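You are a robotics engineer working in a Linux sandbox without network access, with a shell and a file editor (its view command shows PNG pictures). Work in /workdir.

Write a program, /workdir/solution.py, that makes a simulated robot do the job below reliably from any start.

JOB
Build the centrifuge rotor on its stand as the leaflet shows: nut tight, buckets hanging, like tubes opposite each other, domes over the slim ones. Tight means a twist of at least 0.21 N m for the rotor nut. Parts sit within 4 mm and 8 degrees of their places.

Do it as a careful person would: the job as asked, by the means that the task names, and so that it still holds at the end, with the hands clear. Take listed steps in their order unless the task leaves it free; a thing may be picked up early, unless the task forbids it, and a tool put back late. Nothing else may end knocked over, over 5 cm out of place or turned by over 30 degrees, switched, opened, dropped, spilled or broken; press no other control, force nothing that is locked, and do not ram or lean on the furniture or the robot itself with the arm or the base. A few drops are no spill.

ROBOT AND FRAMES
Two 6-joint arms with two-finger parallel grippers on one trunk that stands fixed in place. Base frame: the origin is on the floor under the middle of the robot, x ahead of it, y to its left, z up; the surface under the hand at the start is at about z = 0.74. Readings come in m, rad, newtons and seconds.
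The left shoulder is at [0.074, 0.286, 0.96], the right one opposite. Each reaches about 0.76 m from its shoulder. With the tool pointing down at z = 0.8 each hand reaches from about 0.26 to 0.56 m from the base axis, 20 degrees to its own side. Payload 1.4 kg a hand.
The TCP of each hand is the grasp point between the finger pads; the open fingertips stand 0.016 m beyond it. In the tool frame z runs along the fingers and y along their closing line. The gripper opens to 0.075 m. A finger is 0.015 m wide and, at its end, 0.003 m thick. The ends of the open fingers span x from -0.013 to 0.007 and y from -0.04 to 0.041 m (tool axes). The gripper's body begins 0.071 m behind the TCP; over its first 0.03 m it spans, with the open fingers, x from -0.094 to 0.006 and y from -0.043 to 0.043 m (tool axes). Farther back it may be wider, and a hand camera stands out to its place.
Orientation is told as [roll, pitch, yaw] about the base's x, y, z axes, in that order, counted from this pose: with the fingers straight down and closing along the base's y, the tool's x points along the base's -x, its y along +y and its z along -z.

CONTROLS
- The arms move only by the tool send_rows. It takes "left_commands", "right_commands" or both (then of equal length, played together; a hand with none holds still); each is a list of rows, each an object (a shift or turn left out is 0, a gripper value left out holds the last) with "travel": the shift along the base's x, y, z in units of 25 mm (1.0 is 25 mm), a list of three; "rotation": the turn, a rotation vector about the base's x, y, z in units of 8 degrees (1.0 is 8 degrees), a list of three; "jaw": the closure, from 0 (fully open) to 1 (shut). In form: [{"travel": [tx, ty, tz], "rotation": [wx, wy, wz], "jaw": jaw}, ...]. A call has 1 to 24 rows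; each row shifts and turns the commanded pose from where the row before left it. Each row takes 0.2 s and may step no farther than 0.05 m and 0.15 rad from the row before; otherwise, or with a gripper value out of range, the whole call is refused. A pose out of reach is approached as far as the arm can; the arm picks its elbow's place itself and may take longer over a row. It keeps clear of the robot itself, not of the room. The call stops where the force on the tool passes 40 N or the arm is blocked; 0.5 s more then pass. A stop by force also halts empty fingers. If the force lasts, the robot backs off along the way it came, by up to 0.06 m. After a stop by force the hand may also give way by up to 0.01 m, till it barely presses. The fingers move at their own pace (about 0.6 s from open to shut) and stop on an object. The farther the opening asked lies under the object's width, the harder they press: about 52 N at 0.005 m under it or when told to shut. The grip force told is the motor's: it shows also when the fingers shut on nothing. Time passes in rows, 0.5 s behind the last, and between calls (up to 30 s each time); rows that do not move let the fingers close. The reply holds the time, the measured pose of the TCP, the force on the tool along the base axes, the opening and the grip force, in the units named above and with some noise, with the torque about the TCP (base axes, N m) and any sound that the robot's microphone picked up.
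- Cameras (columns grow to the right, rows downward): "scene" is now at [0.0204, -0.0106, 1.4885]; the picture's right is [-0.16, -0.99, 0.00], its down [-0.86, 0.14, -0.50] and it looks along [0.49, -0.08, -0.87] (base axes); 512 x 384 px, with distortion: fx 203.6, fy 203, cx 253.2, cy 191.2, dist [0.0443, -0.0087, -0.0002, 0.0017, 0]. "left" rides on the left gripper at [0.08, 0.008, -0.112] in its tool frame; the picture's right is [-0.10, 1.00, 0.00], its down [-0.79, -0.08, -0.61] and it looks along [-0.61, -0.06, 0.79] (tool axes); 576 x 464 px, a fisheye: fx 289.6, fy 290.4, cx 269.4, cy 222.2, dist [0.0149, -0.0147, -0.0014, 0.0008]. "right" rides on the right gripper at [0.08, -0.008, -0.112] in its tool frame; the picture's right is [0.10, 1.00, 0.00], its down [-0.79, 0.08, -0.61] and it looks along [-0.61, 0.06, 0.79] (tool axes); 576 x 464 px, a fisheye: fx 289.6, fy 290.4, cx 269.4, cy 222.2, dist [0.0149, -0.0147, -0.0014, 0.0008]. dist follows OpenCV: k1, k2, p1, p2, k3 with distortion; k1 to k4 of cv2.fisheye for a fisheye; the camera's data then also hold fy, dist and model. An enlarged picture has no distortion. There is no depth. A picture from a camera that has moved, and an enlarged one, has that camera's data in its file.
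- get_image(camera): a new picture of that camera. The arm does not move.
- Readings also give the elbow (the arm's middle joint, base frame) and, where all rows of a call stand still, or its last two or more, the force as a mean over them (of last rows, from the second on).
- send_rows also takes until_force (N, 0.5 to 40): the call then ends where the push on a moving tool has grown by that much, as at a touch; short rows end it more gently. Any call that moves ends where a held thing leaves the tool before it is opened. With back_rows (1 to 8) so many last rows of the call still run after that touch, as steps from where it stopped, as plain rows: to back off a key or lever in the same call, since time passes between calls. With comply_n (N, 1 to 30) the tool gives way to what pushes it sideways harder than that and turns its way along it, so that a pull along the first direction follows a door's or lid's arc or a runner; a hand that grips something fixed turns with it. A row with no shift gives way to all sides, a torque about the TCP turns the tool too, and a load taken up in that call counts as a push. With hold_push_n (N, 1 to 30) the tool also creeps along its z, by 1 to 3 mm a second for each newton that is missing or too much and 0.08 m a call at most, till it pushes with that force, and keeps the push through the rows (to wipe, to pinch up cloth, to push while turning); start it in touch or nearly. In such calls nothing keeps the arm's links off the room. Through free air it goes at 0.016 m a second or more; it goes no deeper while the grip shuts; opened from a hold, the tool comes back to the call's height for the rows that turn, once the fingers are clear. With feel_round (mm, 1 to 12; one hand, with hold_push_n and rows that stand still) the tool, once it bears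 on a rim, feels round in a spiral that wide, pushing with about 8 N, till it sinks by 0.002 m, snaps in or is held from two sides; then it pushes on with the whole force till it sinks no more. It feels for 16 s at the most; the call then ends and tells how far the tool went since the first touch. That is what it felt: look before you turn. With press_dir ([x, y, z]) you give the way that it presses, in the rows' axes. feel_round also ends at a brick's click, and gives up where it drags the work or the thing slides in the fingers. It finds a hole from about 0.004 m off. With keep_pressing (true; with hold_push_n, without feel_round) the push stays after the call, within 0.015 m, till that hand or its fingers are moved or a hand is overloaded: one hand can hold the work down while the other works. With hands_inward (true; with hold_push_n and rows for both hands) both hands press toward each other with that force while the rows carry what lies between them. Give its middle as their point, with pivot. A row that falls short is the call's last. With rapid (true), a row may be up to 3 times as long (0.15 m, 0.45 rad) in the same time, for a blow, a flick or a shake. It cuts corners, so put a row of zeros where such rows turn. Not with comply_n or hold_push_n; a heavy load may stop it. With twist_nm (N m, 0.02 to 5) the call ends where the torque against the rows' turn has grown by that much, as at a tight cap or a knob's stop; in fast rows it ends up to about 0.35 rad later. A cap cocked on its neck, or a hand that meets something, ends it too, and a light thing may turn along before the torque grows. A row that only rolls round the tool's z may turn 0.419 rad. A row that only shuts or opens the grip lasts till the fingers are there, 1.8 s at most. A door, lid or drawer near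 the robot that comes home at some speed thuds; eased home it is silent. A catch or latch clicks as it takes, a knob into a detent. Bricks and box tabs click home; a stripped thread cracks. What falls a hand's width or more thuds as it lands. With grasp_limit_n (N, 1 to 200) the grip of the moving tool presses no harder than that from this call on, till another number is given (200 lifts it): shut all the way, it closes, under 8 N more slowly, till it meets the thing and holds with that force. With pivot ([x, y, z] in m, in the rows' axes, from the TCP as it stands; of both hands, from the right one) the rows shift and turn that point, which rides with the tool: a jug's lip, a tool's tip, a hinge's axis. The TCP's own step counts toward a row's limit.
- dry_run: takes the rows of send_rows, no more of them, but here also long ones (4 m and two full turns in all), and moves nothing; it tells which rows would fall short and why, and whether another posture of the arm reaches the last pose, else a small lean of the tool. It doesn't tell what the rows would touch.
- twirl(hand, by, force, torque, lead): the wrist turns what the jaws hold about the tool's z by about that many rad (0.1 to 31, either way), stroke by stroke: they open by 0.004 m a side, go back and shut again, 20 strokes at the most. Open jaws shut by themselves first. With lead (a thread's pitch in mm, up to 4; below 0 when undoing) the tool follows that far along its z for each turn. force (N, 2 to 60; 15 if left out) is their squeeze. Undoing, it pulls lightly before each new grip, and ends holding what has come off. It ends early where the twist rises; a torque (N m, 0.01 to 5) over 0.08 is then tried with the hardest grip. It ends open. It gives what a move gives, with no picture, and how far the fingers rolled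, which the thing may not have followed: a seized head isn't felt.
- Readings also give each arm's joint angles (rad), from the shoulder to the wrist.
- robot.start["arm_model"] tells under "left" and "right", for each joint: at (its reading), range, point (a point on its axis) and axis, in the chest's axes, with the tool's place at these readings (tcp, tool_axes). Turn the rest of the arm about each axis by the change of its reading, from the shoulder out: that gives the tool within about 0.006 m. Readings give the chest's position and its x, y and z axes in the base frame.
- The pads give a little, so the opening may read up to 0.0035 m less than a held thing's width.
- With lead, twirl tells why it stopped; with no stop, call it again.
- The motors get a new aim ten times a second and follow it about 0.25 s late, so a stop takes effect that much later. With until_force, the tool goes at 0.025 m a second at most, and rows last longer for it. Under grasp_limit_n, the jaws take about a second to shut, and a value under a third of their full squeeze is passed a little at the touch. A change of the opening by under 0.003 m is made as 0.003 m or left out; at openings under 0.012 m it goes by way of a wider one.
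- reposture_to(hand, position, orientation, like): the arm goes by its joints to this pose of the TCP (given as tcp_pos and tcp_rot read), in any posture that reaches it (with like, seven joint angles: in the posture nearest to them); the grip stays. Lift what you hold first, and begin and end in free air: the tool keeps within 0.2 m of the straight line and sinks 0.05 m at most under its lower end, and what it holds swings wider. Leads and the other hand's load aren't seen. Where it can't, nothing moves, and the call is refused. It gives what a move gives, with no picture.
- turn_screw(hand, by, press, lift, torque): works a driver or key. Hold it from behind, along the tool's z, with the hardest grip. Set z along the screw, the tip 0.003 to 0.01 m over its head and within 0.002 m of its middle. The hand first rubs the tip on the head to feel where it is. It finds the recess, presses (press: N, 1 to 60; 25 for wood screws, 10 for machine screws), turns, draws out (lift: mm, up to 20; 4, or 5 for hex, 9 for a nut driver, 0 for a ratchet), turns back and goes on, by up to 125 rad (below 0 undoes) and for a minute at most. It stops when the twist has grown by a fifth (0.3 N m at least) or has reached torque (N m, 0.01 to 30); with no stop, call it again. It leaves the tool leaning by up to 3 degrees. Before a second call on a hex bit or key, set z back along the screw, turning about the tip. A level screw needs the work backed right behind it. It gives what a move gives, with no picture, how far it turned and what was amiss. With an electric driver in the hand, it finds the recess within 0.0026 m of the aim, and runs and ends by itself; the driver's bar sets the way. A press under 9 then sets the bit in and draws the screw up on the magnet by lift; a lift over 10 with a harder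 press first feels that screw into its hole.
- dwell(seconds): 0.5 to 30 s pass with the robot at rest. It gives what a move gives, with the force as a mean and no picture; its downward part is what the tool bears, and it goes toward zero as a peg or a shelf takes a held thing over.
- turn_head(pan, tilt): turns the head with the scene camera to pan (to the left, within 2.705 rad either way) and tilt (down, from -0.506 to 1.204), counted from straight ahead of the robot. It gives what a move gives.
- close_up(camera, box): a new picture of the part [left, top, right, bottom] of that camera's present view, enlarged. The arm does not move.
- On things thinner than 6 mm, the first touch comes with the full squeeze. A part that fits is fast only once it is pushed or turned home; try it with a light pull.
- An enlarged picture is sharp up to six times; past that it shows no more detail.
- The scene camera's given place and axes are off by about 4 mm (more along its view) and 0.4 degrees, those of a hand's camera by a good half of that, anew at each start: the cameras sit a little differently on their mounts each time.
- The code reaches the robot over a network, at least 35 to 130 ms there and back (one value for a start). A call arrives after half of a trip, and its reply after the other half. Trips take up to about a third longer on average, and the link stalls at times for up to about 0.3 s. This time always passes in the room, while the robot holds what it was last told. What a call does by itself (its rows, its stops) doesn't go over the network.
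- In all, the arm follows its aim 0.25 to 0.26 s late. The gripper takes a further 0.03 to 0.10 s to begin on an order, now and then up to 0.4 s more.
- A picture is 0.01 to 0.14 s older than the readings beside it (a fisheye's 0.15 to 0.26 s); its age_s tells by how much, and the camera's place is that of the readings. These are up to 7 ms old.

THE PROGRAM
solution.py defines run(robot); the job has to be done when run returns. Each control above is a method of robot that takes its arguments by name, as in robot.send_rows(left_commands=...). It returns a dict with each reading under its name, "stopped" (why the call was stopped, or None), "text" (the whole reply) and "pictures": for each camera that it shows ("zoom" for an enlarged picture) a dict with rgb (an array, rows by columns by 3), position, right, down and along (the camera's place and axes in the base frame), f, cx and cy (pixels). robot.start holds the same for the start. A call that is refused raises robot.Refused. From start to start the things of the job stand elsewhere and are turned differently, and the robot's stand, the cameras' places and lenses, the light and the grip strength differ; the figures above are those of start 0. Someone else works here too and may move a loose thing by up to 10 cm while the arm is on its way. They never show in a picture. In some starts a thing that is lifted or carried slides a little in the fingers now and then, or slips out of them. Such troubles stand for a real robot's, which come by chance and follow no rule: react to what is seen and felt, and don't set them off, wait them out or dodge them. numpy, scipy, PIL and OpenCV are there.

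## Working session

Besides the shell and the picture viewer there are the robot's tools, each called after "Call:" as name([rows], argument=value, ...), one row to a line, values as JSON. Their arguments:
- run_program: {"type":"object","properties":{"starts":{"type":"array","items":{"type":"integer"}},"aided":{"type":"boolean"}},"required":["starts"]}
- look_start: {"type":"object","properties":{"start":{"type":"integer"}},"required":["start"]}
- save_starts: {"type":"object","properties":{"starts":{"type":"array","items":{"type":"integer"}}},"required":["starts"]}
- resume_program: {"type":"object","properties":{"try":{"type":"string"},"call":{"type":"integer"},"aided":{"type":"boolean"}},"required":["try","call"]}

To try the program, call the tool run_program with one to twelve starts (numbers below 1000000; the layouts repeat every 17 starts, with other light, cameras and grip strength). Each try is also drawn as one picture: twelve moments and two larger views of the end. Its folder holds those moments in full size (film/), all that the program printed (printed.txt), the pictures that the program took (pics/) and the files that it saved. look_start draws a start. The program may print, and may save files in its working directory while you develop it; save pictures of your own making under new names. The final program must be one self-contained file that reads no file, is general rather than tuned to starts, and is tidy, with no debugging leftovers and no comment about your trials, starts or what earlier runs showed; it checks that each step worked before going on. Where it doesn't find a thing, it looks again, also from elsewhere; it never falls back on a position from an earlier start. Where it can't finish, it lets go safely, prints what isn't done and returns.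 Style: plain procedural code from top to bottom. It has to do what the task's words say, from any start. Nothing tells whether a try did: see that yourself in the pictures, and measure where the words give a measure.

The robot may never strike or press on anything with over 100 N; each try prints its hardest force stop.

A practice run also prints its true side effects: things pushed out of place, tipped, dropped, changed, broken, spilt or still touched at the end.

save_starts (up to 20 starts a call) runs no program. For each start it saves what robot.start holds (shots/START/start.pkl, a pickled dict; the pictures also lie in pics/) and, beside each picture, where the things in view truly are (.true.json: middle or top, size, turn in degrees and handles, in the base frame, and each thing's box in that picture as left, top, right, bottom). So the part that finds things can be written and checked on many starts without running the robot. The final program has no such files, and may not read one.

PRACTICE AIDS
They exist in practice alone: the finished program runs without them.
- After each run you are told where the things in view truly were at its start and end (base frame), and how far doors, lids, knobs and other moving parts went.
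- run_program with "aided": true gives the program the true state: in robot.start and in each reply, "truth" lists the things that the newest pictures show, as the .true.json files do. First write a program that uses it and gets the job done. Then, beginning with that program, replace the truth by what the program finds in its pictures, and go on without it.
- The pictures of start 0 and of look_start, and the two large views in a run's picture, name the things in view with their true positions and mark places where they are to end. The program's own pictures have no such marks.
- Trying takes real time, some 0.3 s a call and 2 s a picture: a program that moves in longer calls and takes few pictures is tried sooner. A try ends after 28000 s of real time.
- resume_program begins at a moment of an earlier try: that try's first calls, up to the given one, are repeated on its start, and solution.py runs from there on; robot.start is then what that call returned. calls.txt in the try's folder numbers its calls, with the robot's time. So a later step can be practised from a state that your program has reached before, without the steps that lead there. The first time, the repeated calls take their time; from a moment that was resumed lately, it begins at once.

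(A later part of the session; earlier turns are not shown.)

```bash
cd /workdir; cat src/a_base.py src/b_shapes.py
```

```text
"""Builds the swing-out rotor on its stand, guided by the two hand cameras."""
import time

import cv2
import numpy as np
from scipy.linalg import block_diag
from scipy.spatial.transform import Rotation

MM = 0.001
DEG = np.pi / 180
TABLE = 0.74
UP = np.array([0.0, 0.0, 1.0])
FINGERS_DOWN = np.diag([-1.0, 1.0, -1.0])
ON_ITS_SIDE = np.array([[0.0, 0, 1], [0, 1, 0], [-1, 0, 0]])  # the axes of a part that lies with its top along x
SIGN = {'left': 1, 'right': -1}
OVERHEAD = 0.022  # room kept over things on the way
TIGHT = 0.38  # N m on the nut: well over what is asked, well under what turns the stand
MATCH = 0.45  # share of a thing's edges that a picture must show for the thing to count as seen

# The robot, its last readings, the things it knows of and their joint covariance.
world = {}


# ---------------------------------------------------------------- poses

def rotation(vector):
    return Rotation.from_rotvec(vector).as_matrix()


def frame(position, axes=np.eye(3)):
    """A 4 x 4 pose, or a stack of them."""
    position, axes = np.asarray(position, float), np.asarray(axes)
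    pose = np.zeros(np.broadcast_shapes(position.shape[:-1], axes.shape[:-2]) + (4, 4))
    pose[..., :3, :3], pose[..., :3, 3], pose[..., 3, 3] = axes, position, 1
    return pose


def turned(angle):
    return rotation(np.multiply.outer(angle, UP))


def tool_axes(tilt, heading):
    """Fingers leaning from straight down toward the heading, closing on a level line."""
    return turned(heading) @ rotation(np.multiply.outer(tilt, [0, -1, 0])) @ FINGERS_DOWN


def nudged(pose, twist):
    """The pose shifted by twist[:3] and turned about its own origin by twist[3:]."""
    return frame(pose[:3, 3] + twist[:3], rotation(twist[3:]) @ pose[:3, :3])


def twist_between(start, goal):
    turn = Rotation.from_matrix(goal[:3, :3] @ start[:3, :3].T).as_rotvec()
    return np.r_[goal[:3, 3] - start[:3, 3], turn]


def raised(pose, height):
    return frame(pose[..., :3, 3] + height * UP, pose[..., :3, :3])


def placed(pose, points):
    return points @ np.swapaxes(pose[..., :3, :3], -1, -2) + pose[..., None, :3, 3]


def yaw_of(pose):
    return np.arctan2(pose[1, 0] - pose[0, 1], pose[0, 0] + pose[1, 1])


def heading_of(pose):
    """The heading of a tool pose, told by its closing line."""
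    return np.arctan2(-pose[0, 1], pose[1, 1])


def unit(vectors):
    return vectors / np.maximum(np.linalg.norm(vectors, axis=-1, keepdims=True), 1e-12)


def wrapped(angle, period=2 * np.pi):
    return (angle + period / 2) % period - period / 2


# ---------------------------------------------------------------- the arms

def outward(side, point):
    return np.arctan2(point[1] - 0.3 * SIGN[side], point[0] - 0.06)


def distance_from(side, pose):
    return np.hypot(pose[0, 3] - 0.06, pose[1, 3] - 0.3 * SIGN[side])


def posture(side, pose):
    """Points and axes of the six joints at a tool pose, and the room left to the arm's limits (about rad)."""
    upper, fore = 0.264, 0.2523
    base = np.array([0.06, 0.3 * SIGN[side], 0.96])
    along = pose[..., :3, 2]
    wrist = pose[..., :3, 3] - 0.044 * pose[..., :3, 0] - 0.1663 * along
    out = unit((wrist - base) * [1, 1, 0])
    across = np.cross(UP, out)
    sideways = (along * across).sum(-1)
    drop = unit(along - sideways[..., None] * across)
    shoulder, knuckle = base + 0.02 * out, wrist - 0.074 * drop
    far, high = ((knuckle - shoulder) * out).sum(-1), (knuckle - shoulder)[..., 2]
    span = np.hypot(far, high)
    bend = np.arccos(np.clip((span ** 2 - upper ** 2 - fore ** 2) / (2 * upper * fore), -1, 1))
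    lean = np.arctan2(far, high) - np.arctan2(fore * np.sin(bend), upper + fore * np.cos(bend))
    elbow = shoulder + upper * (np.sin(lean)[..., None] * out + np.cos(lean)[..., None] * UP)
    pitch = np.arctan2((drop * out).sum(-1), drop[..., 2]) % (2 * np.pi) - lean - bend - 0.2402
    swing = np.cross(across, drop)
    roll = np.arccos(np.clip((swing * pose[..., :3, 0]).sum(-1), -1, 1))
    camera = pose[..., :3, 3] + 0.087 * pose[..., :3, 0] - 0.121 * along
    off_trunk = np.maximum(camera[..., 0] - 0.177, camera[..., 2] - 0.878)
    room = np.min([8 * (0.51 - span), 15 * off_trunk, 2.9 - bend, 1.53 + lean, 1.53 - abs(pitch),
                   1.5 - np.arcsin(np.minimum(abs(sideways), 1)), 2.05 - roll], axis=0)
    return [base, shoulder, elbow, knuckle, wrist, wrist], [UP, across, across, across, swing, along], room


# Spread of what parts the true tool from its readings: joint offsets, sag under gravity, shift and
# turn of the arm's base, of the tool, and a rest that belongs to the present posture alone.
ARM_SPREAD = np.r_[np.array([1, 1, 1, 3, 1.5, 2]) * DEG, [0.025] * 3,
                   np.repeat([20 * MM, 0.4 * DEG, 3 * MM, 0.5 * DEG, 1.0 * MM, 0.15 * DEG], 3)]
ARM_SIZE = len(ARM_SPREAD)
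ARM_SLOT = {'left': slice(0, ARM_SIZE), 'right': slice(ARM_SIZE, 2 * ARM_SIZE)}


def error_basis(side, reading):
    """How each of an arm's error terms moves the tool at this reading (6 x ARM_SIZE)."""
    points, axes, _ = posture(side, reading)
    turns = np.array([np.r_[np.cross(axis, reading[:3, 3] - point), axis]
                      for point, axis in zip(points + points[:1] * 3, axes + list(np.eye(3)))]).T
    sag = -turns[:, 1:4] * turns[2, 1:4]
    return np.hstack([turns[:, :6], sag, np.eye(6, 3), turns[:, 6:], np.kron(np.eye(2), reading[:3, :3]), np.eye(6)])


def arm_covariance(side):
    """Before any picture: the error terms may be large, but together they shift the tool by little."""
    cov = np.diag(ARM_SPREAD ** 2)
    shift = error_basis(side, frame([0.38, 0.2 * SIGN[side], 0.92], tool_axes(0.3, 0)))[:3]
    return cov - cov @ shift.T @ np.linalg.solve(shift @ cov @ shift.T + (7 * MM) ** 2 * np.eye(3), shift @ cov)


def true_pose(side, reading):
    return nudged(reading, error_basis(side, reading) @ world['errors'][ARM_SLOT[side]])


def reading_for(side, pose):
    """The reading at which the tool truly has this pose."""
    reading = pose
    for _ in range(4):
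        reading = nudged(reading, twist_between(true_pose(side, reading), pose))
    return reading


def note(reply):
    world['reply'] = reply
    for side in SIGN:
        axes = Rotation.from_euler('xyz', reply[side + '_tcp_rot']).as_matrix() @ FINGERS_DOWN
        world['reading'][side] = frame(reply[side + '_tcp_pos'] + axes @ world['bias'][side], axes)


def tool_now(side):
    return true_pose(side, world['reading'][side])


def opening(side):
    return world['reply'][side + '_grip_width']


# ---------------------------------------------------------------- shapes of the parts (mm, from the foot's middle)

def line(start, end, gap=3.5):
    """Points on a straight edge, each followed by its direction."""
    start, end = np.array(start, float), np.array(end, float)
    count = max(2, round(np.linalg.norm(end - start) / gap))
    share = 0.06 + 0.88 * (np.arange(count) + 0.5) / count
    return np.c_[(start + share[:, None] * (end - start)) * MM, np.tile(unit(end - start), (count, 1))]


def ring(radius, height, gap=3.5):
    angle = np.linspace(0, 2 * np.pi, max(12, round(2 * np.pi * radius / gap)), endpoint=False)
    x, y = np.cos(angle), np.sin(angle)
    return np.c_[radius * MM * x, radius * MM * y, height * MM + 0 * x, -y, x, 0 * x]


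def outline(eye, radius, foot, top, gap=3.5):
    """The two sides of an upright cylinder as the eye sees them."""
    sides = [np.zeros((0, 6))]
    for sign in (1, -1) if np.hypot(*eye[:2]) > 1.3 * radius * MM else ():
        angle = np.arctan2(eye[1], eye[0]) + sign * np.arccos(radius * MM / np.hypot(*eye[:2]))
        rim = radius * np.array([np.cos(angle), np.sin(angle), 0])
        sides.append(line(rim + foot * UP, rim + top * UP, gap))
    return np.vstack(sides)


def moved(pose, edges):
    return np.c_[placed(pose, edges[:, :3]), edges[:, 3:] @ pose[:3, :3].T]


def copies(edges, matrices):
    return np.vstack([moved(frame([0, 0, 0], matrix), np.vstack(edges)) for matrix in matrices])


def patch(toward, sideways, heights):
    """Points (toward the camera, sideways, up) where a part is tried for its colour."""
    return np.array([[x, y, z] for x in toward for y in sideways for z in heights]) * MM


def shape(radius, height, edges, walls, boxes=(), keys=(), period=0, marks=(), clear=None, pins=()):
    """walls: upright cylinders (radius, foot, top). boxes: pairs of opposite corners. pins: poses of trunnion pins.

    keys are the edges that tell the part's turn, which repeats with the period.
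    marks pair a colour with points that have it; the clear points do not have the first of these colours.
    """
    return dict(radius=radius * MM, height=height * MM, edges=np.vstack(edges), walls=np.reshape(walls, (-1, 3)) * MM,
                boxes=np.sort(np.reshape(boxes, (-1, 2, 3)), axis=1) * MM, keys=np.reshape(keys, (-1, 6)),
                period=period, marks=marks, clear=clear, pins=pins)


QUARTERS = [turned(k * np.pi / 2) for k in range(4)]
EIGHTHS = QUARTERS + [quarter @ np.diag([1, -1, 1]) for quarter in QUARTERS]


def stand_shape():
    square = [line([8, 8, 85], [8, 8, 109.5], 2), line([8, -8, 109.5], [8, 8, 109.5], 2),
              line([8, -8, 84.8], [8, 8, 84.8], 2), line([6, -6, 112.7], [6, 6, 112.7], 2)]
    return shape(59.5, 129, [ring(59.5, 0.3, 6), ring(59.5, 19.2, 6), ring(17.9, 19.5), ring(17.8, 84.7)],
                 [(59.5, 0, 19.2), (17.9, 19.5, 84.7), (4, 113, 128.5)],
                 [[-8, -8, 85], [8, 8, 109.5], [-6, -6, 109.5], [6, 6, 112.7]], copies(square, QUARTERS), np.pi / 2,
                 [('teal', np.r_[patch([-12, 12], [-52, -40, 40, 52], [20]), patch([35, 50], [-20, 0, 20], [20])])],
                 np.r_[patch([0], [-70, 70], [10]), patch([70], [0], [0])])


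def yoke_shape():
    inner, outer, top = 28.1, 36.65, 17.7
    arm = []
    for y in (inner, outer):
        arm += [line([outer, y, top], [65.8, y, top], 6), line([outer, y, 0], [91.7, y, 0], 6),
                line([69.3, y, 7.8], [80.3, y, 7.8], 5), line([69.3, y, 7.8], [69.3, y, 14]), line([80.3, y, 7.8], [80.3, y, 14]),
                line([84, y, top], [91.7, y, top]), line([91.7, y, 0], [91.7, y, top], 6)]
    arm += [line([x, inner, z], [x, outer, z]) for x, z in ((91.7, top), (91.7, 0), (84, top), (65.8, top))]
    arm += [line([outer, 0, z], [outer, inner, z], 6) for z in (0, top)] + [line([8.3, 0, 29.8], [8.3, 8.3, 29.8])]
    blocks = np.array([[[start, inner, 0], [end, outer, z]] for start, end, z in
                       ((outer, 66, top), (66, 69.3, 14), (69.3, 80.3, 7.8), (80.3, 84, 14), (84, 91.7, top))])
    boxes = np.vstack([[[[-outer, -outer, 0], [outer, outer, top]]]] + [blocks @ matrix.T for matrix in EIGHTHS])
    return shape(99, 30, [ring(20.9, 29.8)], [(20.9, top, 29.8)], boxes, copies(arm, EIGHTHS), np.pi / 2,
                 [('slate', np.r_[ring(34, 18, 12), ring(18, 30, 9)][:, :3])], ring(115, 0, 40)[:, :3])


def bucket_shape():
    pins = [frame([0, 0, 67.75 * MM], rotation([turn, 0, 0])) for turn in (-np.pi / 2, np.pi / 2)]
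    keys = np.vstack([moved(pin, np.r_[ring(4, 39, 1.3), ring(4.6, 26.9, 1.8), ring(8.8, 24.7, 3)]) for pin in pins])
    return shape(24.9, 87.8, [ring(24.9, 87.8, 5), ring(23, 87.8, 1.8), ring(23.7, 3.3, 3)], [(24.9, 6, 87.8), (22, 0, 6)],
                 [[[-3.7, 22 * sign, 64], [3.7, 38.5 * sign, 71.5]] for sign in (1, -1)], keys, np.pi,
                 [('shade', ring(16, 88, 8)[:, :3]), ('grey', patch([22], [-14, 0, 14], [10, 30, 50]))],
                 ring(30, 88, 14)[:, :3], pins)


def adapter_shape(bore, colour):
    marks = np.r_[patch([15], [-15, 0, 15], [6, 30, 55, 80]), ring(19, 95, 15)[:, :3]]
    return shape(21.2, 94.7, [ring(21.25, 94.7), ring(bore, 94.7), ring(20.2, 0.5)], [(21.2, 3, 94.7)], marks=[(colour, marks)],
                 clear=np.r_[patch([0], [-28, 28], [15, 80]), patch([30], [0], [0]), patch([-30], [0], [95])])


def tube_shape(cap, body, colour):
    return shape(cap, 117.3, [ring(cap, 117.3, 2.5), ring(cap, 106.6, 2.5)], [(cap, 106.6, 117.3), (body, 20, 106.6)],
                 marks=[(colour, np.r_[ring(0.6 * cap, 117), ring(0.6 * cap, 111)][:, :3]),
                        ('orange', patch([22], [-25, -12, 0, 12, 25], [30, 50]))],
                 clear=np.r_[patch([0], [-cap - 6, cap + 6], [113]), patch([body], [0], [85, 95]), patch([-cap - 8], [0], [120])])


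def nut_shape():
    return shape(15.4, 18.9, [ring(15.45, 18.9, 2), ring(15.4, 4.7, 2), ring(4.2, 18.9, 2)], [(15.35, 4.7, 18.9)],
                 marks=[('red', ring(11, 17)[:, :3])], clear=ring(25, 11, 12)[:, :3])


def dome_shape():
    return shape(28.6, 60.2, [ring(28.6, 1.2), ring(28.6, 8.3), ring(25.5, 55.8, 8), ring(21.9, 60.2)], [(28.6, 1, 8.3), (25.5, 8.3, 56)],
                 marks=[('smoke', np.r_[ring(18, 58, 9)[:, :3], patch([18], [-14, 0, 14], [20, 35])])],
                 clear=np.r_[patch([0], [-33, 33], [20, 50]), patch([36], [0], [0]), patch([-34], [0], [58])])


# A finger from the tip back: tool z, tool x of the edge away from the camera, thickness.
FINGER = np.array([[16, -4.5, 2.5], [0, -17, 4.9], [-10, -23, 6.8], [-20, -30, 10], [-30, -36, 14.5],
                   [-40, -43, 18.6], [-50, -53, 23.5]])


def fingers_shape():
    """The outline of the wide-open fingers as their own camera sees it, in the tool frame."""
    inner = [[x, 37.5, z] for z, x, _ in FINGER[:6]]
    outer = [[6, 37.5 + thickness, z] for z, _, thickness in FINGER[:6]]
    edges = [line(a, b, 2) for path in (inner, outer) for a, b in zip(path, path[1:])]
    return shape(0, 0, [copies(edges, EIGHTHS[::4])], [])


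SHAPES = {'fingers': fingers_shape(), 'stand': stand_shape(), 'yoke': yoke_shape(), 'nut': nut_shape(),
          'bucket': bucket_shape(), 'dome': dome_shape(),
          'yellow adapter': adapter_shape(10.25, 'yellow'), 'blue adapter': adapter_shape(16.4, 'blue'),
          'slim tube': tube_shape(10.7, 7.9, 'yellow'), 'wide tube': tube_shape(17.05, 13.85, 'blue')}
COUNTS = {'stand': 1, 'blue adapter': 2, 'yellow adapter': 2, 'yoke': 1, 'dome': 2, 'nut': 1, 'bucket': 4,
          'wide tube': 2, 'slim tube': 2}
TOPPLING = ['blue adapter', 'yellow adapter', 'dome', 'bucket', 'wide tube', 'slim tube']  # parts that may come to lie on their side

# Least and most (brightness, red over green, blue over green), as logarithms against the table's own colour.
COLOURS = {'teal': ((-2, -0.7, 0.08), (0.3, -0.29, 0.29)), 'blue': ((-2.5, -1, 0.26), (0.2, -0.12, 1)),
           'yellow': ((-2, 0.03, -2.5), (0.4, 0.27, -0.38)), 'red': ((-2, 0.45, -0.22), (0.3, 2.5, 0.3)),
           'orange': ((-2, 0.3, -1.2), (0.2, 0.95, -0.24)),
           'slate': ((-1.6, -0.11, 0.055), (-0.15, 0.01, 0.24)), 'smoke': ((-1.2, -0.28, 0.05), (0.1, -0.1, 0.22)),
           'shade': ((-2.5, -0.11, 0.035), (-0.3, 0.03, 0.22)), 'grey': ((-0.9, -0.06, -0.04), (-0.03, 0.03, 0.05))}
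```

```bash
cd /workdir; cat src/c_vision.py
```

```text
# ---------------------------------------------------------------- what is known of the things

def add_thing(kind, pose, spread, hand=None):
    """Starts to track a thing. Its pose is in the base frame, or in the tool's while a hand has it."""
    size = len(world['cov'])
    world['cov'] = np.pad(world['cov'], (0, 6))
    thing = dict(SHAPES[kind], kind=kind, slot=slice(size, size + 6), mounted=False, keyed=False)
    world['things'].append(thing)
    set_pose(thing, pose, spread, hand)
    return thing


def set_pose(thing, pose, spread, hand=None):
    """Forgets where a thing was, and expects it within the spread of this pose."""
    world['cov'][thing['slot']] = world['cov'][:, thing['slot']] = 0
    thing.update(pose=pose, hand=hand, match=None, doubt=np.zeros(6))
    doubt(thing, spread)


def doubt(thing, spread):
    """Allows for a thing having moved: (sideways, up, tilt, turn) in mm and degrees."""
    sideways, up, tilt, turn = spread
    sigma = np.array([sideways * MM, sideways * MM, up * MM, tilt * DEG, tilt * DEG, turn * DEG])
    thing['doubt'] = np.hypot(thing['doubt'], sigma)
    world['cov'][thing['slot'], thing['slot']] += own_covariance(thing, sigma)


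def own_covariance(thing, sigma):
    axes = np.kron(np.eye(2), thing['pose'][:3, :3] if thing['hand'] else np.eye(3))
    return axes * sigma ** 2 @ axes.T


def forget(thing):
    world['things'] = [other for other in world['things'] if other is not thing]


def known(thing):
    return any(other is thing for other in world['things'])


def of_kind(kind, mounted=None):
    return [thing for thing in world['things'] if thing['kind'] == kind and mounted in (None, thing['mounted'])]


def lacking(kind):
    return len(of_kind(kind)) < COUNTS[kind]


def loose(thing):
    return not thing['hand'] and not thing['mounted']


def fallen(thing):
    """Whether a thing lies on its side or stands on its head."""
    return not thing['hand'] and thing['pose'][2, 2] < 0.7


def lying(thing):
    return fallen(thing) and thing['pose'][2, 2] > -0.7


def snapshot():
    return world['errors'].copy(), world['cov'].copy(), [(thing, dict(thing)) for thing in world['things']]


def restore(state):
    world.update(errors=state[0], cov=state[1], things=[thing for thing, _ in state[2]])
    for thing, contents in state[2]:
        thing.update(contents)


def pose_of(thing, tool):
    return tool @ thing['pose'] if thing['hand'] else thing['pose']


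def loosen_arm(side, reading):
    """Lets the posture's own error fade as the arm moves on."""
    step = twist_between(world['looked from'][side], reading)
    kept = np.exp(-0.02 - np.linalg.norm(step[:3]) / 0.25 - np.linalg.norm(step[3:]) / 1.2) ** 0.5
    rest = np.arange(ARM_SLOT[side].stop - 6, ARM_SLOT[side].stop)
    world['errors'][rest] *= kept
    world['cov'][rest] *= kept
    world['cov'][:, rest] *= kept
    world['cov'][rest, rest] += (1 - kept ** 2) * ARM_SPREAD[-6:] ** 2
    world['looked from'][side] = reading
    for thing in world['things']:
        if not thing['hand']:
            world['cov'][thing['slot'], thing['slot']] += np.diag([1, 1, 0.1, 0, 0, 0]) * (1 - kept) * MM ** 2


# ---------------------------------------------------------------- pictures

def camera_pose(picture):
    axes = np.c_[picture['right'], picture['down'], picture['along']]
    return frame(picture['position'], Rotation.from_matrix(axes).as_matrix())


def project(picture, camera, points):
    """Pixels of points; those behind the camera land far outside the picture."""
    x, y, z = np.moveaxis((points - camera[:3, 3]) @ camera[:3, :3], -1, 0)
    if 'dist' in picture:
        radius = np.maximum(np.hypot(x, y), 1e-9)
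        angle = np.arctan2(radius, z)
        scale = angle * np.polyval(np.r_[picture['dist'][::-1], 1], np.minimum(angle, 1.2) ** 2) / radius
    else:
        scale = 1 / np.maximum(z, 1e-4)
    return np.stack([picture['f'] * x * scale + picture['cx'], picture.get('fy', picture['f']) * y * scale + picture['cy']], -1)


def lookup(image, pixels):
    return cv2.remap(image, pixels.astype(np.float32), None, cv2.INTER_LINEAR)


def free_of_gripper(side, picture):
    """1 where the picture shows the room, 0 on the own gripper and in the lens's dark corners."""
    rows, columns = picture['rgb'].shape[:2]
    free = np.zeros((rows, columns), np.uint8)
    free[3:-3, 3:-3] = 1
    if 'dist' in picture:
        y, x = np.ogrid[:rows, :columns]
        free[np.hypot(x - picture['cx'], y - picture['cy']) > 1.03 * picture['f']] = 0
    half = opening(side) / MM / 2
    slices = [[[[x, sign * y, z] for x in (far - 1.5, 7) for y in (half - 1, half + thickness + 1.5)]
               for z, far, thickness in np.vstack([FINGER[0] + [1, 0, 0], FINGER[1:], [-70, -80, 16]])] for sign in (1, -1)]
    solids = [a + b for finger in slices for a, b in zip(finger, finger[1:])]
    solids += [[[x, y, z] for x in (-94, 8) for y in (-50, 0, 50) for z in (-58, -110)]]
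    for solid in solids:
        pixels = project(picture, world['mount'][side], placed(world['fingers'][side]['pose'], np.array(solid) * MM))
        cv2.fillConvexPoly(free, cv2.convexHull(np.clip(pixels, -9000, 9000).round().astype(np.int32)), 0)
    return free.astype(np.float32)


def prepare(side, picture):
    """Adds the tool's reading, the gradients and the fields of edge direction at three blurs."""
    picture = dict(picture, side=side, reading=camera_pose(picture) @ np.linalg.inv(world['mount'][side]))
    picture['smooth'] = cv2.GaussianBlur(picture['rgb'].astype(np.float32), (0, 0), 1.0)
    level = cv2.blur(cv2.blur(picture['smooth'].mean(2), (15, 15)), (15, 15))[..., None] + 20
    gx, gy = (cv2.Sobel(picture['smooth'], cv2.CV_32F, dx, 1 - dx, scale=1 / 8) / level for dx in (1, 0))
    picture.update(gx=gx, gy=gy, free=free_of_gripper(side, picture))
    gx, gy = gx - cv2.blur(gx, (13, 13)), gy - cv2.blur(gy, (13, 13))
    xx, xy, yy = (cv2.transform(a * b, np.ones((1, 3))) for a, b in ((gx, gx), (gx, gy), (gy, gy)))
    strength = np.sqrt(xx + yy) + 1e-6
    weight = (strength / (cv2.dilate(strength, np.ones((7, 7))) + 0.012)) ** 3
    if not world['fingers'][side]['doubt'].any():
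        weight *= picture['free']
    field = np.dstack([xx - yy, 2 * xy]) * (weight / strength ** 2)[..., None]
    picture['fields'] = [cv2.GaussianBlur(field, (0, 0), blur) * np.hypot(1, blur) for blur in (4, 2, 0.8)]
    return picture


def viewpoint(picture):
    """The true poses of the tool and its camera, as far as they are known."""
    tool = true_pose(picture['side'], picture['reading'])
    return tool, tool @ world['mount'][picture['side']]


def hidden(points, eye, thing, pose):
    """Which points the thing's solids hide from the eye."""
    inside = 0.5 * MM
    start = (points - pose[:3, 3]) @ pose[:3, :3]
    ray = (eye - points) @ pose[:3, :3] + 1e-9
    radius, foot, top = thing['walls'].T[:, :, None]
    a, b = (ray[:, :2] ** 2).sum(1), (start[:, :2] * ray[:, :2]).sum(1)
    half = np.sqrt(np.maximum(b * b - a * ((start[:, :2] ** 2).sum(1) - (radius - inside) ** 2), 0))
    levels = np.sort([(foot + inside - start[:, 2]) / ray[:, 2], (top - inside - start[:, 2]) / ray[:, 2]], axis=0)
    behind = np.maximum((-b - half) / a, levels[0]).clip(0) < np.minimum((half - b) / a, levels[1]).clip(None, 1)
    low, high = (thing['boxes'][:, None, 0] + inside - start) / ray, (thing['boxes'][:, None, 1] - inside - start) / ray
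    boxed = np.minimum(low, high).max(2).clip(0) < np.maximum(low, high).min(2).clip(None, 1)
    return behind.any(0) | boxed.any(0)


def contour(thing, pose, eye, keys_only):
    """A thing's own edges and the outlines of its walls, without those that it hides itself."""
    local = (eye - pose[:3, 3]) @ pose[:3, :3]
    pins = [moved(pin, outline((local - pin[:3, 3]) @ pin[:3, :3], 4.55, 27, 38.5, 1.2)) for pin in thing['pins']]
    edges = np.vstack([thing['keys']] + pins)
    if not keys_only:
        keys = [edges[::2 if pins else 1]] if thing['keyed'] else []
        edges = np.vstack([thing['edges']] + [outline(local, *wall) for wall in thing['walls'] / MM] + keys)
    return edges[~hidden(placed(pose, edges[:, :3]), eye, thing, pose)]


def visible_edges(picture, thing, keys_only=False):
    tool, camera = viewpoint(picture)
    pose, eye = pose_of(thing, tool), camera[:3, 3]
    edges = contour(thing, pose, eye, keys_only)
    points = placed(pose, edges[:, :3])
    pixels = project(picture, camera, points)
    shown = lookup(picture['free'], pixels[None])[0] > 0.9
    if thing['kind'] == 'fingers':
        shown = ((pixels > 3) & (pixels < np.array(picture['free'].shape[::-1]) - 3)).all(1) & (opening(picture['side']) > 0.0745)
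    if thing['kind'].endswith('tube') and not thing['hand'] and not lying(thing):
        shown &= points[:, 2] > TABLE + 0.065
    for other in world['things']:
        if other['slot'] != thing['slot'] and other['hand'] in (None, picture['side']) and shown.any():
            shown[shown] = ~hidden(points[shown], eye, other, pose_of(other, tool))
    return edges[shown]


def linearised(picture, thing, edges):
    """Pixels and normals of a thing's edges, and how the pixels move with the thing and with the arm's errors."""
    tool, camera = viewpoint(picture)
    pose = pose_of(thing, tool)
    points = placed(pose, edges[:, :3])
    pixels = project(picture, camera, points)
    slope = np.stack([project(picture, camera, points + step) - pixels for step in 1e-5 * np.eye(3)], 1) / 1e-5
    normals = unit(np.einsum('nk,nkp->np', edges[:, 3:] @ pose[:3, :3].T, slope))[:, ::-1] * [1, -1]
    slope = slope.transpose(0, 2, 1)
    own = np.concatenate([slope, np.cross((points - pose[:3, 3])[:, None], slope)], 2)
    if thing['hand']:
        return pixels, normals, own @ np.kron(np.eye(2), tool[:3, :3]), np.zeros((len(edges), 2, ARM_SIZE))
    arm = -np.concatenate([slope, np.cross((points - tool[:3, 3])[:, None], slope)], 2)
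    return pixels, normals, own, arm @ error_basis(picture['side'], picture['reading'])


def facing(normals):
    """Edge directions in the form of the picture's fields."""
    x, y = np.moveaxis(normals, -1, 0)
    return np.stack([x * x - y * y, 2 * x * y], -1).astype(np.float32)


def best_shift(picture, pixels, normals, slopes, covariance):
    """Searches widely for the change of state that lays the edges best on the picture's."""
    rng = np.random.default_rng(0)
    some = rng.permutation(len(pixels))[:240]
    pixels, normals, slopes = pixels[some], normals[some], slopes[some]
    variance, axes = np.linalg.eigh(covariance)
    root = axes * np.sqrt(variance.clip(0))
    _, sizes, modes = np.linalg.svd(np.einsum('np,npk->nk', normals, slopes) @ root / np.sqrt(len(some)), full_matrices=False)
    modes = root @ modes[:6][sizes[:6] > 0.5].T
    if not modes.size:
        return np.zeros(len(root))
    moves = (slopes @ modes).astype(np.float32)
    tries = rng.normal(size=(1500, modes.shape[1])) * rng.uniform(0.3, 1.4, (1500, 1))
    for level, jitter in ((0, 3.0), (0, 2.0), (1, 1.2), (2, 0.6), (2, 0)):
        found = lookup(picture['fields'][level], pixels + np.tensordot(tries.astype(np.float32), moves, (1, 2)))
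        score = found.reshape(len(tries), -1) @ facing(normals).ravel() / len(some) - 0.004 * (tries ** 2).sum(1)
        best = tries[np.argsort(-score)[:25]]
        tries = np.repeat(best, 16, 0)
        tries = np.vstack([best, tries + rng.normal(size=tries.shape) * np.minimum(jitter / sizes[:modes.shape[1]], 0.6)])
    return modes @ tries[0]


def gradients(picture, pixels, normals, steps):
    """The picture's gradient across and along each edge, at these steps along its normal."""
    probes = pixels[:, None] + normals[:, None] * steps[:, None]
    gx, gy = lookup(picture['gx'], probes), lookup(picture['gy'], probes)
    nx, ny = normals.T[:, :, None, None]
    return np.linalg.norm(gx * nx + gy * ny, axis=2), np.linalg.norm(gy * nx - gx * ny, axis=2)


def edge_offsets(picture, pixels, normals, window):
    """How far along each normal the picture has a fitting edge, and whether it has one."""
    steps = np.arange(-np.ceil(window) - 0.5, np.ceil(window) + 0.6, 0.5)
    across, along = gradients(picture, pixels, normals, steps)
    before, here, after = across[:, :-2], across[:, 1:-1], across[:, 2:]
    peaks = (here > before) & (here >= after) & (here > 2.2 * along[:, 1:-1]) & (here > 0.012)
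    score = peaks * np.sqrt(here) * np.exp(-0.5 * (steps[1:-1] / (0.6 * window)) ** 2)
    best = np.arange(len(pixels)), score.argmax(1)
    between = (before[best] - after[best]) / np.minimum(before[best] - 2 * here[best] + after[best], -1e-9)
    return steps[1:-1][best[1]] + 0.25 * between.clip(-1, 1), score[best] > 0


def shift_state(before, change):
    errors, poses = before
    world['errors'] = errors + change[:len(errors)]
    for thing, pose in poses:
        thing['pose'] = nudged(pose, change[thing['slot']])


def in_view(picture, things):
    views = [(thing, visible_edges(picture, thing)) for thing in things if thing['hand'] in (None, picture['side'])]
    return [(thing, edges) for thing, edges in views if len(edges) >= 16]


def fit(picture, things):
    """Lays the things' edges on the picture's: an iterated Kalman step on their poses and the arm's errors.

    Each thing's 'match' becomes the share of its edges that were found, or None if it is not in view.
    """
    arm, cov = ARM_SLOT[picture['side']], world['cov']
    before = world['errors'].copy(), [(thing, thing['pose']) for thing in world['things']]
    change = np.zeros(len(cov))
    views = in_view(picture, things)
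    steady = [(thing, edges) for thing, edges in views if not thing['hand'] and not thing['doubt'].any()]
    if steady:
        parts = [linearised(picture, thing, edges) for thing, edges in steady]
        slopes = [np.zeros((len(part[0]), 2, len(cov))) for part in parts]
        for (thing, _), part, slope in zip(steady, parts, slopes):
            slope[..., thing['slot']], slope[..., arm] = part[2:]
        change = best_shift(picture, np.vstack([p[0] for p in parts]), np.vstack([p[1] for p in parts]), np.vstack(slopes), cov)
        shift_state(before, change)
    for thing, edges in views:
        if thing['doubt'].any():
            spread = own_covariance(thing, thing['doubt'])
            change[thing['slot']] += best_shift(picture, *linearised(picture, thing, edges)[:3], spread)
    shift_state(before, change)
    for thing in things:
        thing['match'] = None
    views = in_view(picture, [thing for thing, _ in views])
    for window in (4, 3, 2, 2, 2, 1.5):
        information, pull = np.zeros_like(cov), np.zeros(len(cov))
        for thing, edges in views:
            pixels, normals, own, by_arm = linearised(picture, thing, edges)
            slope = np.einsum('np,npk->nk', normals, np.concatenate([own, by_arm], 2))
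            per_mm = np.linalg.norm(slope[:, :3], axis=1) * MM
            scale = max(1, 0.35 * np.median(per_mm))
            offsets, found = edge_offsets(picture, pixels, normals, window * scale)
            thing['match'] = np.mean(found & (abs(offsets) < 1.5 * scale))
            if window < 3 and thing['match'] < MATCH:
                continue
            weight = found / (1 + (2.5 * offsets / window / scale) ** 2) / (0.4 ** 2 + (0.15 * per_mm) ** 2) / (1 + len(edges) / 30)
            slots = np.r_[thing['slot'], arm]
            information[np.ix_(slots, slots)] += slope.T * weight @ slope
            pull[slots] += slope.T @ (weight * offsets)
        after = np.linalg.solve(np.eye(len(cov)) + cov @ information, cov)
        change = after @ (pull + information @ change)
        shift_state(before, change)
    world['cov'] = (after + after.T) / 2
    for thing, _ in views:
        if thing['match'] >= MATCH:
            thing['doubt'] = np.zeros(6)


def key_score(picture, thing, edges, slack):
    """How well a thing's keys lie on the picture's edges when all may shift together by the slack (pixels)."""
    shifts = np.stack(np.meshgrid(*[np.arange(-slack, slack + 1)] * 2), -1).reshape(-1, 1, 2)
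    pixels, normals, _, _ = linearised(picture, thing, edges)
    return (lookup(picture['fields'][2], pixels + shifts) * facing(normals)).sum((1, 2)).max()


def pin_score(picture, thing, edges, slack):
    """The same for the faint pins, which count only for what they show beyond the plain wall below them."""
    strengths = []
    for drop in (0, 22, 34):
        pixels, normals, _, _ = linearised(picture, thing, edges - np.r_[drop * MM * UP, 0, 0, 0])
        across, along = gradients(picture, pixels, normals, np.arange(-slack, slack + 1))
        strength = (across - 1.5 * along).max(1).clip(0)
        strengths.append(strength / (strength + 0.01))
    return (strengths[0] - np.maximum(*strengths[1:])).sum()


def find_turn(picture, thing, slack=2):
    """Tries the turns of a thing that has keys, finely round a known one, and takes the best if it stands out."""
    angles = np.arange(-30, 31) * DEG if thing['keyed'] else np.arange(0, thing['period'], 2.5 * DEG)
    trials = [dict(thing, pose=thing['pose'] @ frame([0, 0, 0], turned(angle))) for angle in angles]
    views = [(trial, visible_edges(picture, trial, keys_only=True)) for trial in trials]
    score = pin_score if thing['pins'] else key_score
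    scores = np.array([score(picture, *view, slack) / np.sqrt(len(view[1])) if len(view[1]) > 8 else 0 for view in views])
    others = scores[abs(wrapped(angles - angles[scores.argmax()], thing['period'])) > 14 * DEG]
    if scores.max() > (max(1.3 * others.max(), 1.2) if thing['pins'] else 0):
        thing.update(pose=trials[scores.argmax()]['pose'], keyed=True)
        doubt(thing, (0, 0, 0, 2 + slack / 2))


def colour_masks(picture):
    """For each colour, where the picture has it outside the things that are known."""
    tool, camera = viewpoint(picture)
    table = np.stack(np.meshgrid(np.arange(0.3, 0.6, 0.01), np.arange(-0.5, 0.45, 0.01), [TABLE]), -1)[:, :, 0]
    pixels = project(picture, camera, table)
    shades = lookup(picture['smooth'], pixels)[lookup(picture['free'], pixels) > 0.9]
    if len(shades) < 50:
        shades = picture['smooth'][picture['free'] > 0]
    white = np.median(shades[shades.sum(1) >= np.median(shades.sum(1))], axis=0)
    tint = np.log((picture['smooth'] + 8) / (white + 8)) @ np.float32([[1 / 3, 1, 0], [1 / 3, -1, -1], [1 / 3, 0, 1]])
    return {name: cv2.inRange(tint, *limits) / np.float32(255) * picture['free'] for name, limits in COLOURS.items()}


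def unexplained(picture):
    tool, camera = viewpoint(picture)
    left = picture['free'].copy()
    for thing in world['things']:
        if seen(thing) and thing['hand'] in (None, picture['side']):
            for radius, foot, top in thing['walls'] / MM:
                rims = np.r_[ring(radius, foot), ring(radius, top)][:, :3]
                pixels = project(picture, camera, placed(pose_of(thing, tool), rims))
                cv2.fillConvexPoly(left, cv2.convexHull(np.clip(pixels, -9000, 9000).round().astype(np.int32)), 0)
    return left


def colour_score(picture, masks, left, part, places):
    """How well the colours agree with the part standing at each of the places: 1 at best."""
    camera = viewpoint(picture)[1]
    poses = frame(places, turned(np.arctan2(*(camera[:3, 3] - places).T[1::-1])))
    shares = [lookup(masks[colour] * left, project(picture, camera, placed(poses, points))).mean(1)
              for colour, points in part['marks'] + [(part['marks'][0][0], part['clear'])]]
    return np.minimum(shares[0], 2 * shares[-2]) - 0.8 * shares[-1]


def room_for(kind, places):
    """Whether a part could stand at each of the places without overlapping a known one."""
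    free = np.ones(len(places), bool)
    for other in world['things']:
        if loose(other) and not lying(other):
            least = min(SHAPES[kind]['radius'], 0.04) + min(other['radius'], 0.04) - 6 * MM
            free &= np.linalg.norm(places[:, :2] - other['pose'][:2, 3], axis=1) > least
    return free


def likely_places(picture, masks, left, kind):
    """Places on the table where the colours speak for a thing of this kind, the best first."""
    part, camera = SHAPES[kind], viewpoint(picture)[1]
    colour, points = part['marks'][0]
    foot = TABLE + (4 * MM if kind.endswith('tube') else 0)
    places = np.stack(np.meshgrid(np.arange(0.2, 0.78, 0.005), np.arange(-0.64, 0.55, 0.005), [foot]), -1).reshape(-1, 3)
    places = places[(np.linalg.norm(places - camera[:3, 3], axis=1) < 0.55) & room_for(kind, places)]
    pixels = project(picture, camera, places + points[:, 2].mean() * UP)
    places = places[lookup(cv2.blur(masks[colour] * left, (25, 25)), pixels[None])[0] > 0.05]
    score = colour_score(picture, masks, left, part, places) if len(places) else np.zeros(1)
    best = []
    while len(best) < 5 and score.max() > 0.6:
        best.append(places[score.argmax()])
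        score[np.linalg.norm(places - best[-1], axis=1) < 0.03] = 0
    return best


def discover(picture):
    """Looks for the things that are still missing, by colour, and keeps those whose edges fit."""
    masks = colour_masks(picture)
    for kind in COUNTS:
        left = unexplained(picture)
        for place in likely_places(picture, masks, left, kind) if lacking(kind) else []:
            if not lacking(kind) or not room_for(kind, place[None])[0]:
                continue
            before = snapshot()
            thing = add_thing(kind, frame(place), (5, 0.5, 1.5, 0) if kind.endswith('tube') else (5, 0.2, 0.1, 0))
            world['cov'][thing['slot'], thing['slot']] += own_covariance(thing, np.array([0.05, 0.05, 0, 0, 0, 0]))
            if kind == 'yoke':
                find_turn(picture, thing, slack=6)
            fit(picture, [thing])
            place = thing['pose'][None, :3, 3]
            if (thing['match'] or 0) > MATCH + 0.1 and colour_score(picture, masks, left, thing, place)[0] > 0.6:
                left = unexplained(picture)
            else:
                restore(before)


def outline_score(picture, left, part, middles):
    """How well the picture's edges show both sides and both ends of a part that lies round each of the middles."""
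    camera, field = viewpoint(picture)[1], picture['fields'][0] * left[..., None]
    angle = np.r_[np.repeat([0, np.pi], 5), np.tile(np.linspace(0.6, np.pi - 0.6, 5), 2)][:, None]
    along = np.r_[np.tile(np.linspace(-0.4, 0.4, 5), 2), np.repeat([-0.5, 0.5], 5)][:, None]
    scores = []
    for axis in turned(np.arange(16) * np.pi / 16)[:, 0]:
        across = unit(np.cross(axis, camera[:3, 3] - middles))[:, None]
        toward = np.cross(across, axis)
        points = middles[:, None] + part['height'] * along * axis + part['radius'] * (np.cos(angle) * across + np.sin(angle) * toward)
        ways = np.where(abs(along) < 0.5, axis, np.cos(angle) * toward - np.sin(angle) * across)
        pixels = project(picture, camera, points)
        normals = unit(project(picture, camera, points + 0.1 * MM * ways) - pixels)[..., ::-1] * [1, -1]
        shown = (lookup(field, pixels) * facing(normals)).reshape(len(middles), 4, -1).sum(2)
        scores.append(shown.min(1) + 0.5 * shown.mean(1))
    return np.max(scores, axis=0)


def fallen_spots(picture, kind):
    """Where a part may lie, the best place first: told by its colour or, for the plain buckets, by the outline."""
    part, camera, left = SHAPES[kind], viewpoint(picture)[1], unexplained(picture)
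    grid = np.stack(np.meshgrid(np.arange(0.24, 0.7, 0.005), np.arange(-0.64, 0.55, 0.005), [TABLE + part['radius']]), -1)[:, :, 0]
    pixels, away = project(picture, camera, grid), np.linalg.norm(grid - camera[:3, 3], axis=2)
    if kind == 'bucket':
        score = lookup(left, pixels) * (away < 0.6)
        score[score > 0] = 0.8 * outline_score(picture, left, part, grid[score > 0]) if score.any() else 0
    else:
        share = lookup(colour_masks(picture)[part['marks'][0][0]] * left, pixels)
        score = cv2.GaussianBlur(share, (0, 0), 120 * part['radius']) * (away < 0.5)
    best = []
    while len(best) < 4 and score.max() > 0.3:
        best.append(grid.reshape(-1, 3)[score.argmax()])
        score[np.linalg.norm(grid - best[-1], axis=2) < 0.05] = 0
    return best


def ways_to_rest(kind, eye, spot):
    """A part's poses, lying in every direction or standing, at which the eye sees its middle (a tube's cap) at the spot."""
    height = SHAPES[kind]['height'] * (0.96 if kind.endswith('tube') else 0.5)
    level = frame(spot, turned(np.arange(16) * np.pi / 8) @ ON_ITS_SIDE) @ frame(-height * UP)
    foot = spot + (eye - spot) * (TABLE + height - spot[2]) / (eye - spot)[2] - height * UP
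    return [*level] if kind.endswith('tube') else [*level, frame(foot)]


def evidence(picture, thing):
    """How many more places on a thing's outline show an edge than show none; edges that overlap count once."""
    pixels, normals, own, _ = linearised(picture, thing, visible_edges(picture, thing))
    per_mm = np.median(np.linalg.norm(own[:, 0, :3], axis=1)) * MM
    found = edge_offsets(picture, pixels, normals, 1.5 * max(1, 0.35 * per_mm))[1]
    places = np.unique(pixels // (4 * per_mm), axis=0, return_inverse=True)[1].ravel()
    return (2 * np.bincount(places, found) / np.bincount(places) - 1).sum()


def identify(picture, kind, poses, spread):
    """Tries a part in each of the poses and keeps the one with the most evidence, if that fits well."""
    before = snapshot()
    outcomes = [(20, before, None)]
    for pose in poses:
        thing = add_thing(kind, pose, spread)
        fit(picture, [thing])
        if (thing['match'] or 0) > MATCH + 0.05:
            outcomes.append((evidence(picture, thing), snapshot(), thing))
        restore(before)
    _, best, thing = max(outcomes, key=lambda outcome: outcome[0])
    restore(best)
    return thing


def look(side, focus=None, radius=0.075):
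    """Takes a picture, of everything or enlarged on a ball round the focus, and fits the known things to it."""
    time.sleep(0.3)
    lens, camera = world['lens'][side], tool_now(side) @ world['mount'][side]
    half = np.inf if focus is None else lens['f'] * np.arctan(radius / np.linalg.norm(focus - camera[:3, 3]))
    if half > 190:
        picture = world['robot'].get_image(camera=side)['pictures'][side]
    else:
        middle = np.clip(project(lens, camera, focus), half, lens['size'] - half)
        picture = world['robot'].close_up(camera=side, box=np.r_[middle - half, middle + half].tolist())['pictures']['zoom']
    if world['fingers'][side]['doubt'].any():
        fit(prepare(side, picture), [world['fingers'][side]])
    picture = prepare(side, picture)
    world['bias'][side] += 0.15 * (np.linalg.inv(world['reading'][side]) @ picture['reading'])[:3, 3]
    world['reading'][side] = picture['reading']
    loosen_arm(side, picture['reading'])
    fit(picture, world['things'])
    return picture


def look_again(picture, thing, spread):
    """Searches a picture more widely for a thing that fits it poorly, and keeps the better fit."""
    before, match = snapshot(), thing['match'] or 0
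    if match < 0.62:
        doubt(thing, spread)
        fit(picture, [thing])
        if (thing['match'] or 0) < max(match + 0.1, MATCH + 0.1):
            restore(before)


def look_at(side, thing, spread):
    """An enlarged look at one thing, which may have moved by the spread."""
    picture = look(side, point_on(thing, 700 * thing['height']), max(0.08, 1.15 * thing['radius']))
    look_again(picture, thing, spread)
    return picture


def missed(thing):
    """Whether the last picture should have shown a thing and did not."""
    return thing['match'] is not None and thing['match'] < MATCH


def seen(thing):
    return thing['match'] is not None and thing['match'] >= MATCH


def shows_colour(picture, thing):
    """Whether the top of a brightly coloured thing has its colour; edges alone might be those of what holds it."""
    colour, points = thing['marks'][0]
    pixels = project(picture, viewpoint(picture)[1], placed(thing['pose'], points[points[:, 2] > thing['height'] - 3 * MM]))
    return colour not in ('yellow', 'blue', 'red') or lookup(colour_masks(picture)[colour], pixels[None]).mean() > 0.3


def point_on(thing, height):
    """The point of a thing's axis at this height (mm) over its foot."""
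    pose = tool_now(thing['hand']) @ thing['pose'] if thing['hand'] else thing['pose']
    return pose[:3, 3] + height * MM * pose[:3, 2]


def resting_pose(thing):
    """A thing's pose without its turn about its own axis and without a slight lean, kept true at its top."""
    azimuth, lean = np.arctan2(*thing['pose'][1::-1, 2]), np.arccos(np.clip(thing['pose'][2, 2], -1, 1))
    slight = wrapped(lean, np.pi / 2)
    axes = turned(azimuth) @ rotation([0, lean - slight * (abs(slight) < 6 * DEG), 0])
    axes = axes if fallen(thing) else axes @ turned(-azimuth)
    return frame(point_on(thing, 1000 * thing['height']) - thing['height'] * axes[:, 2], axes)
```

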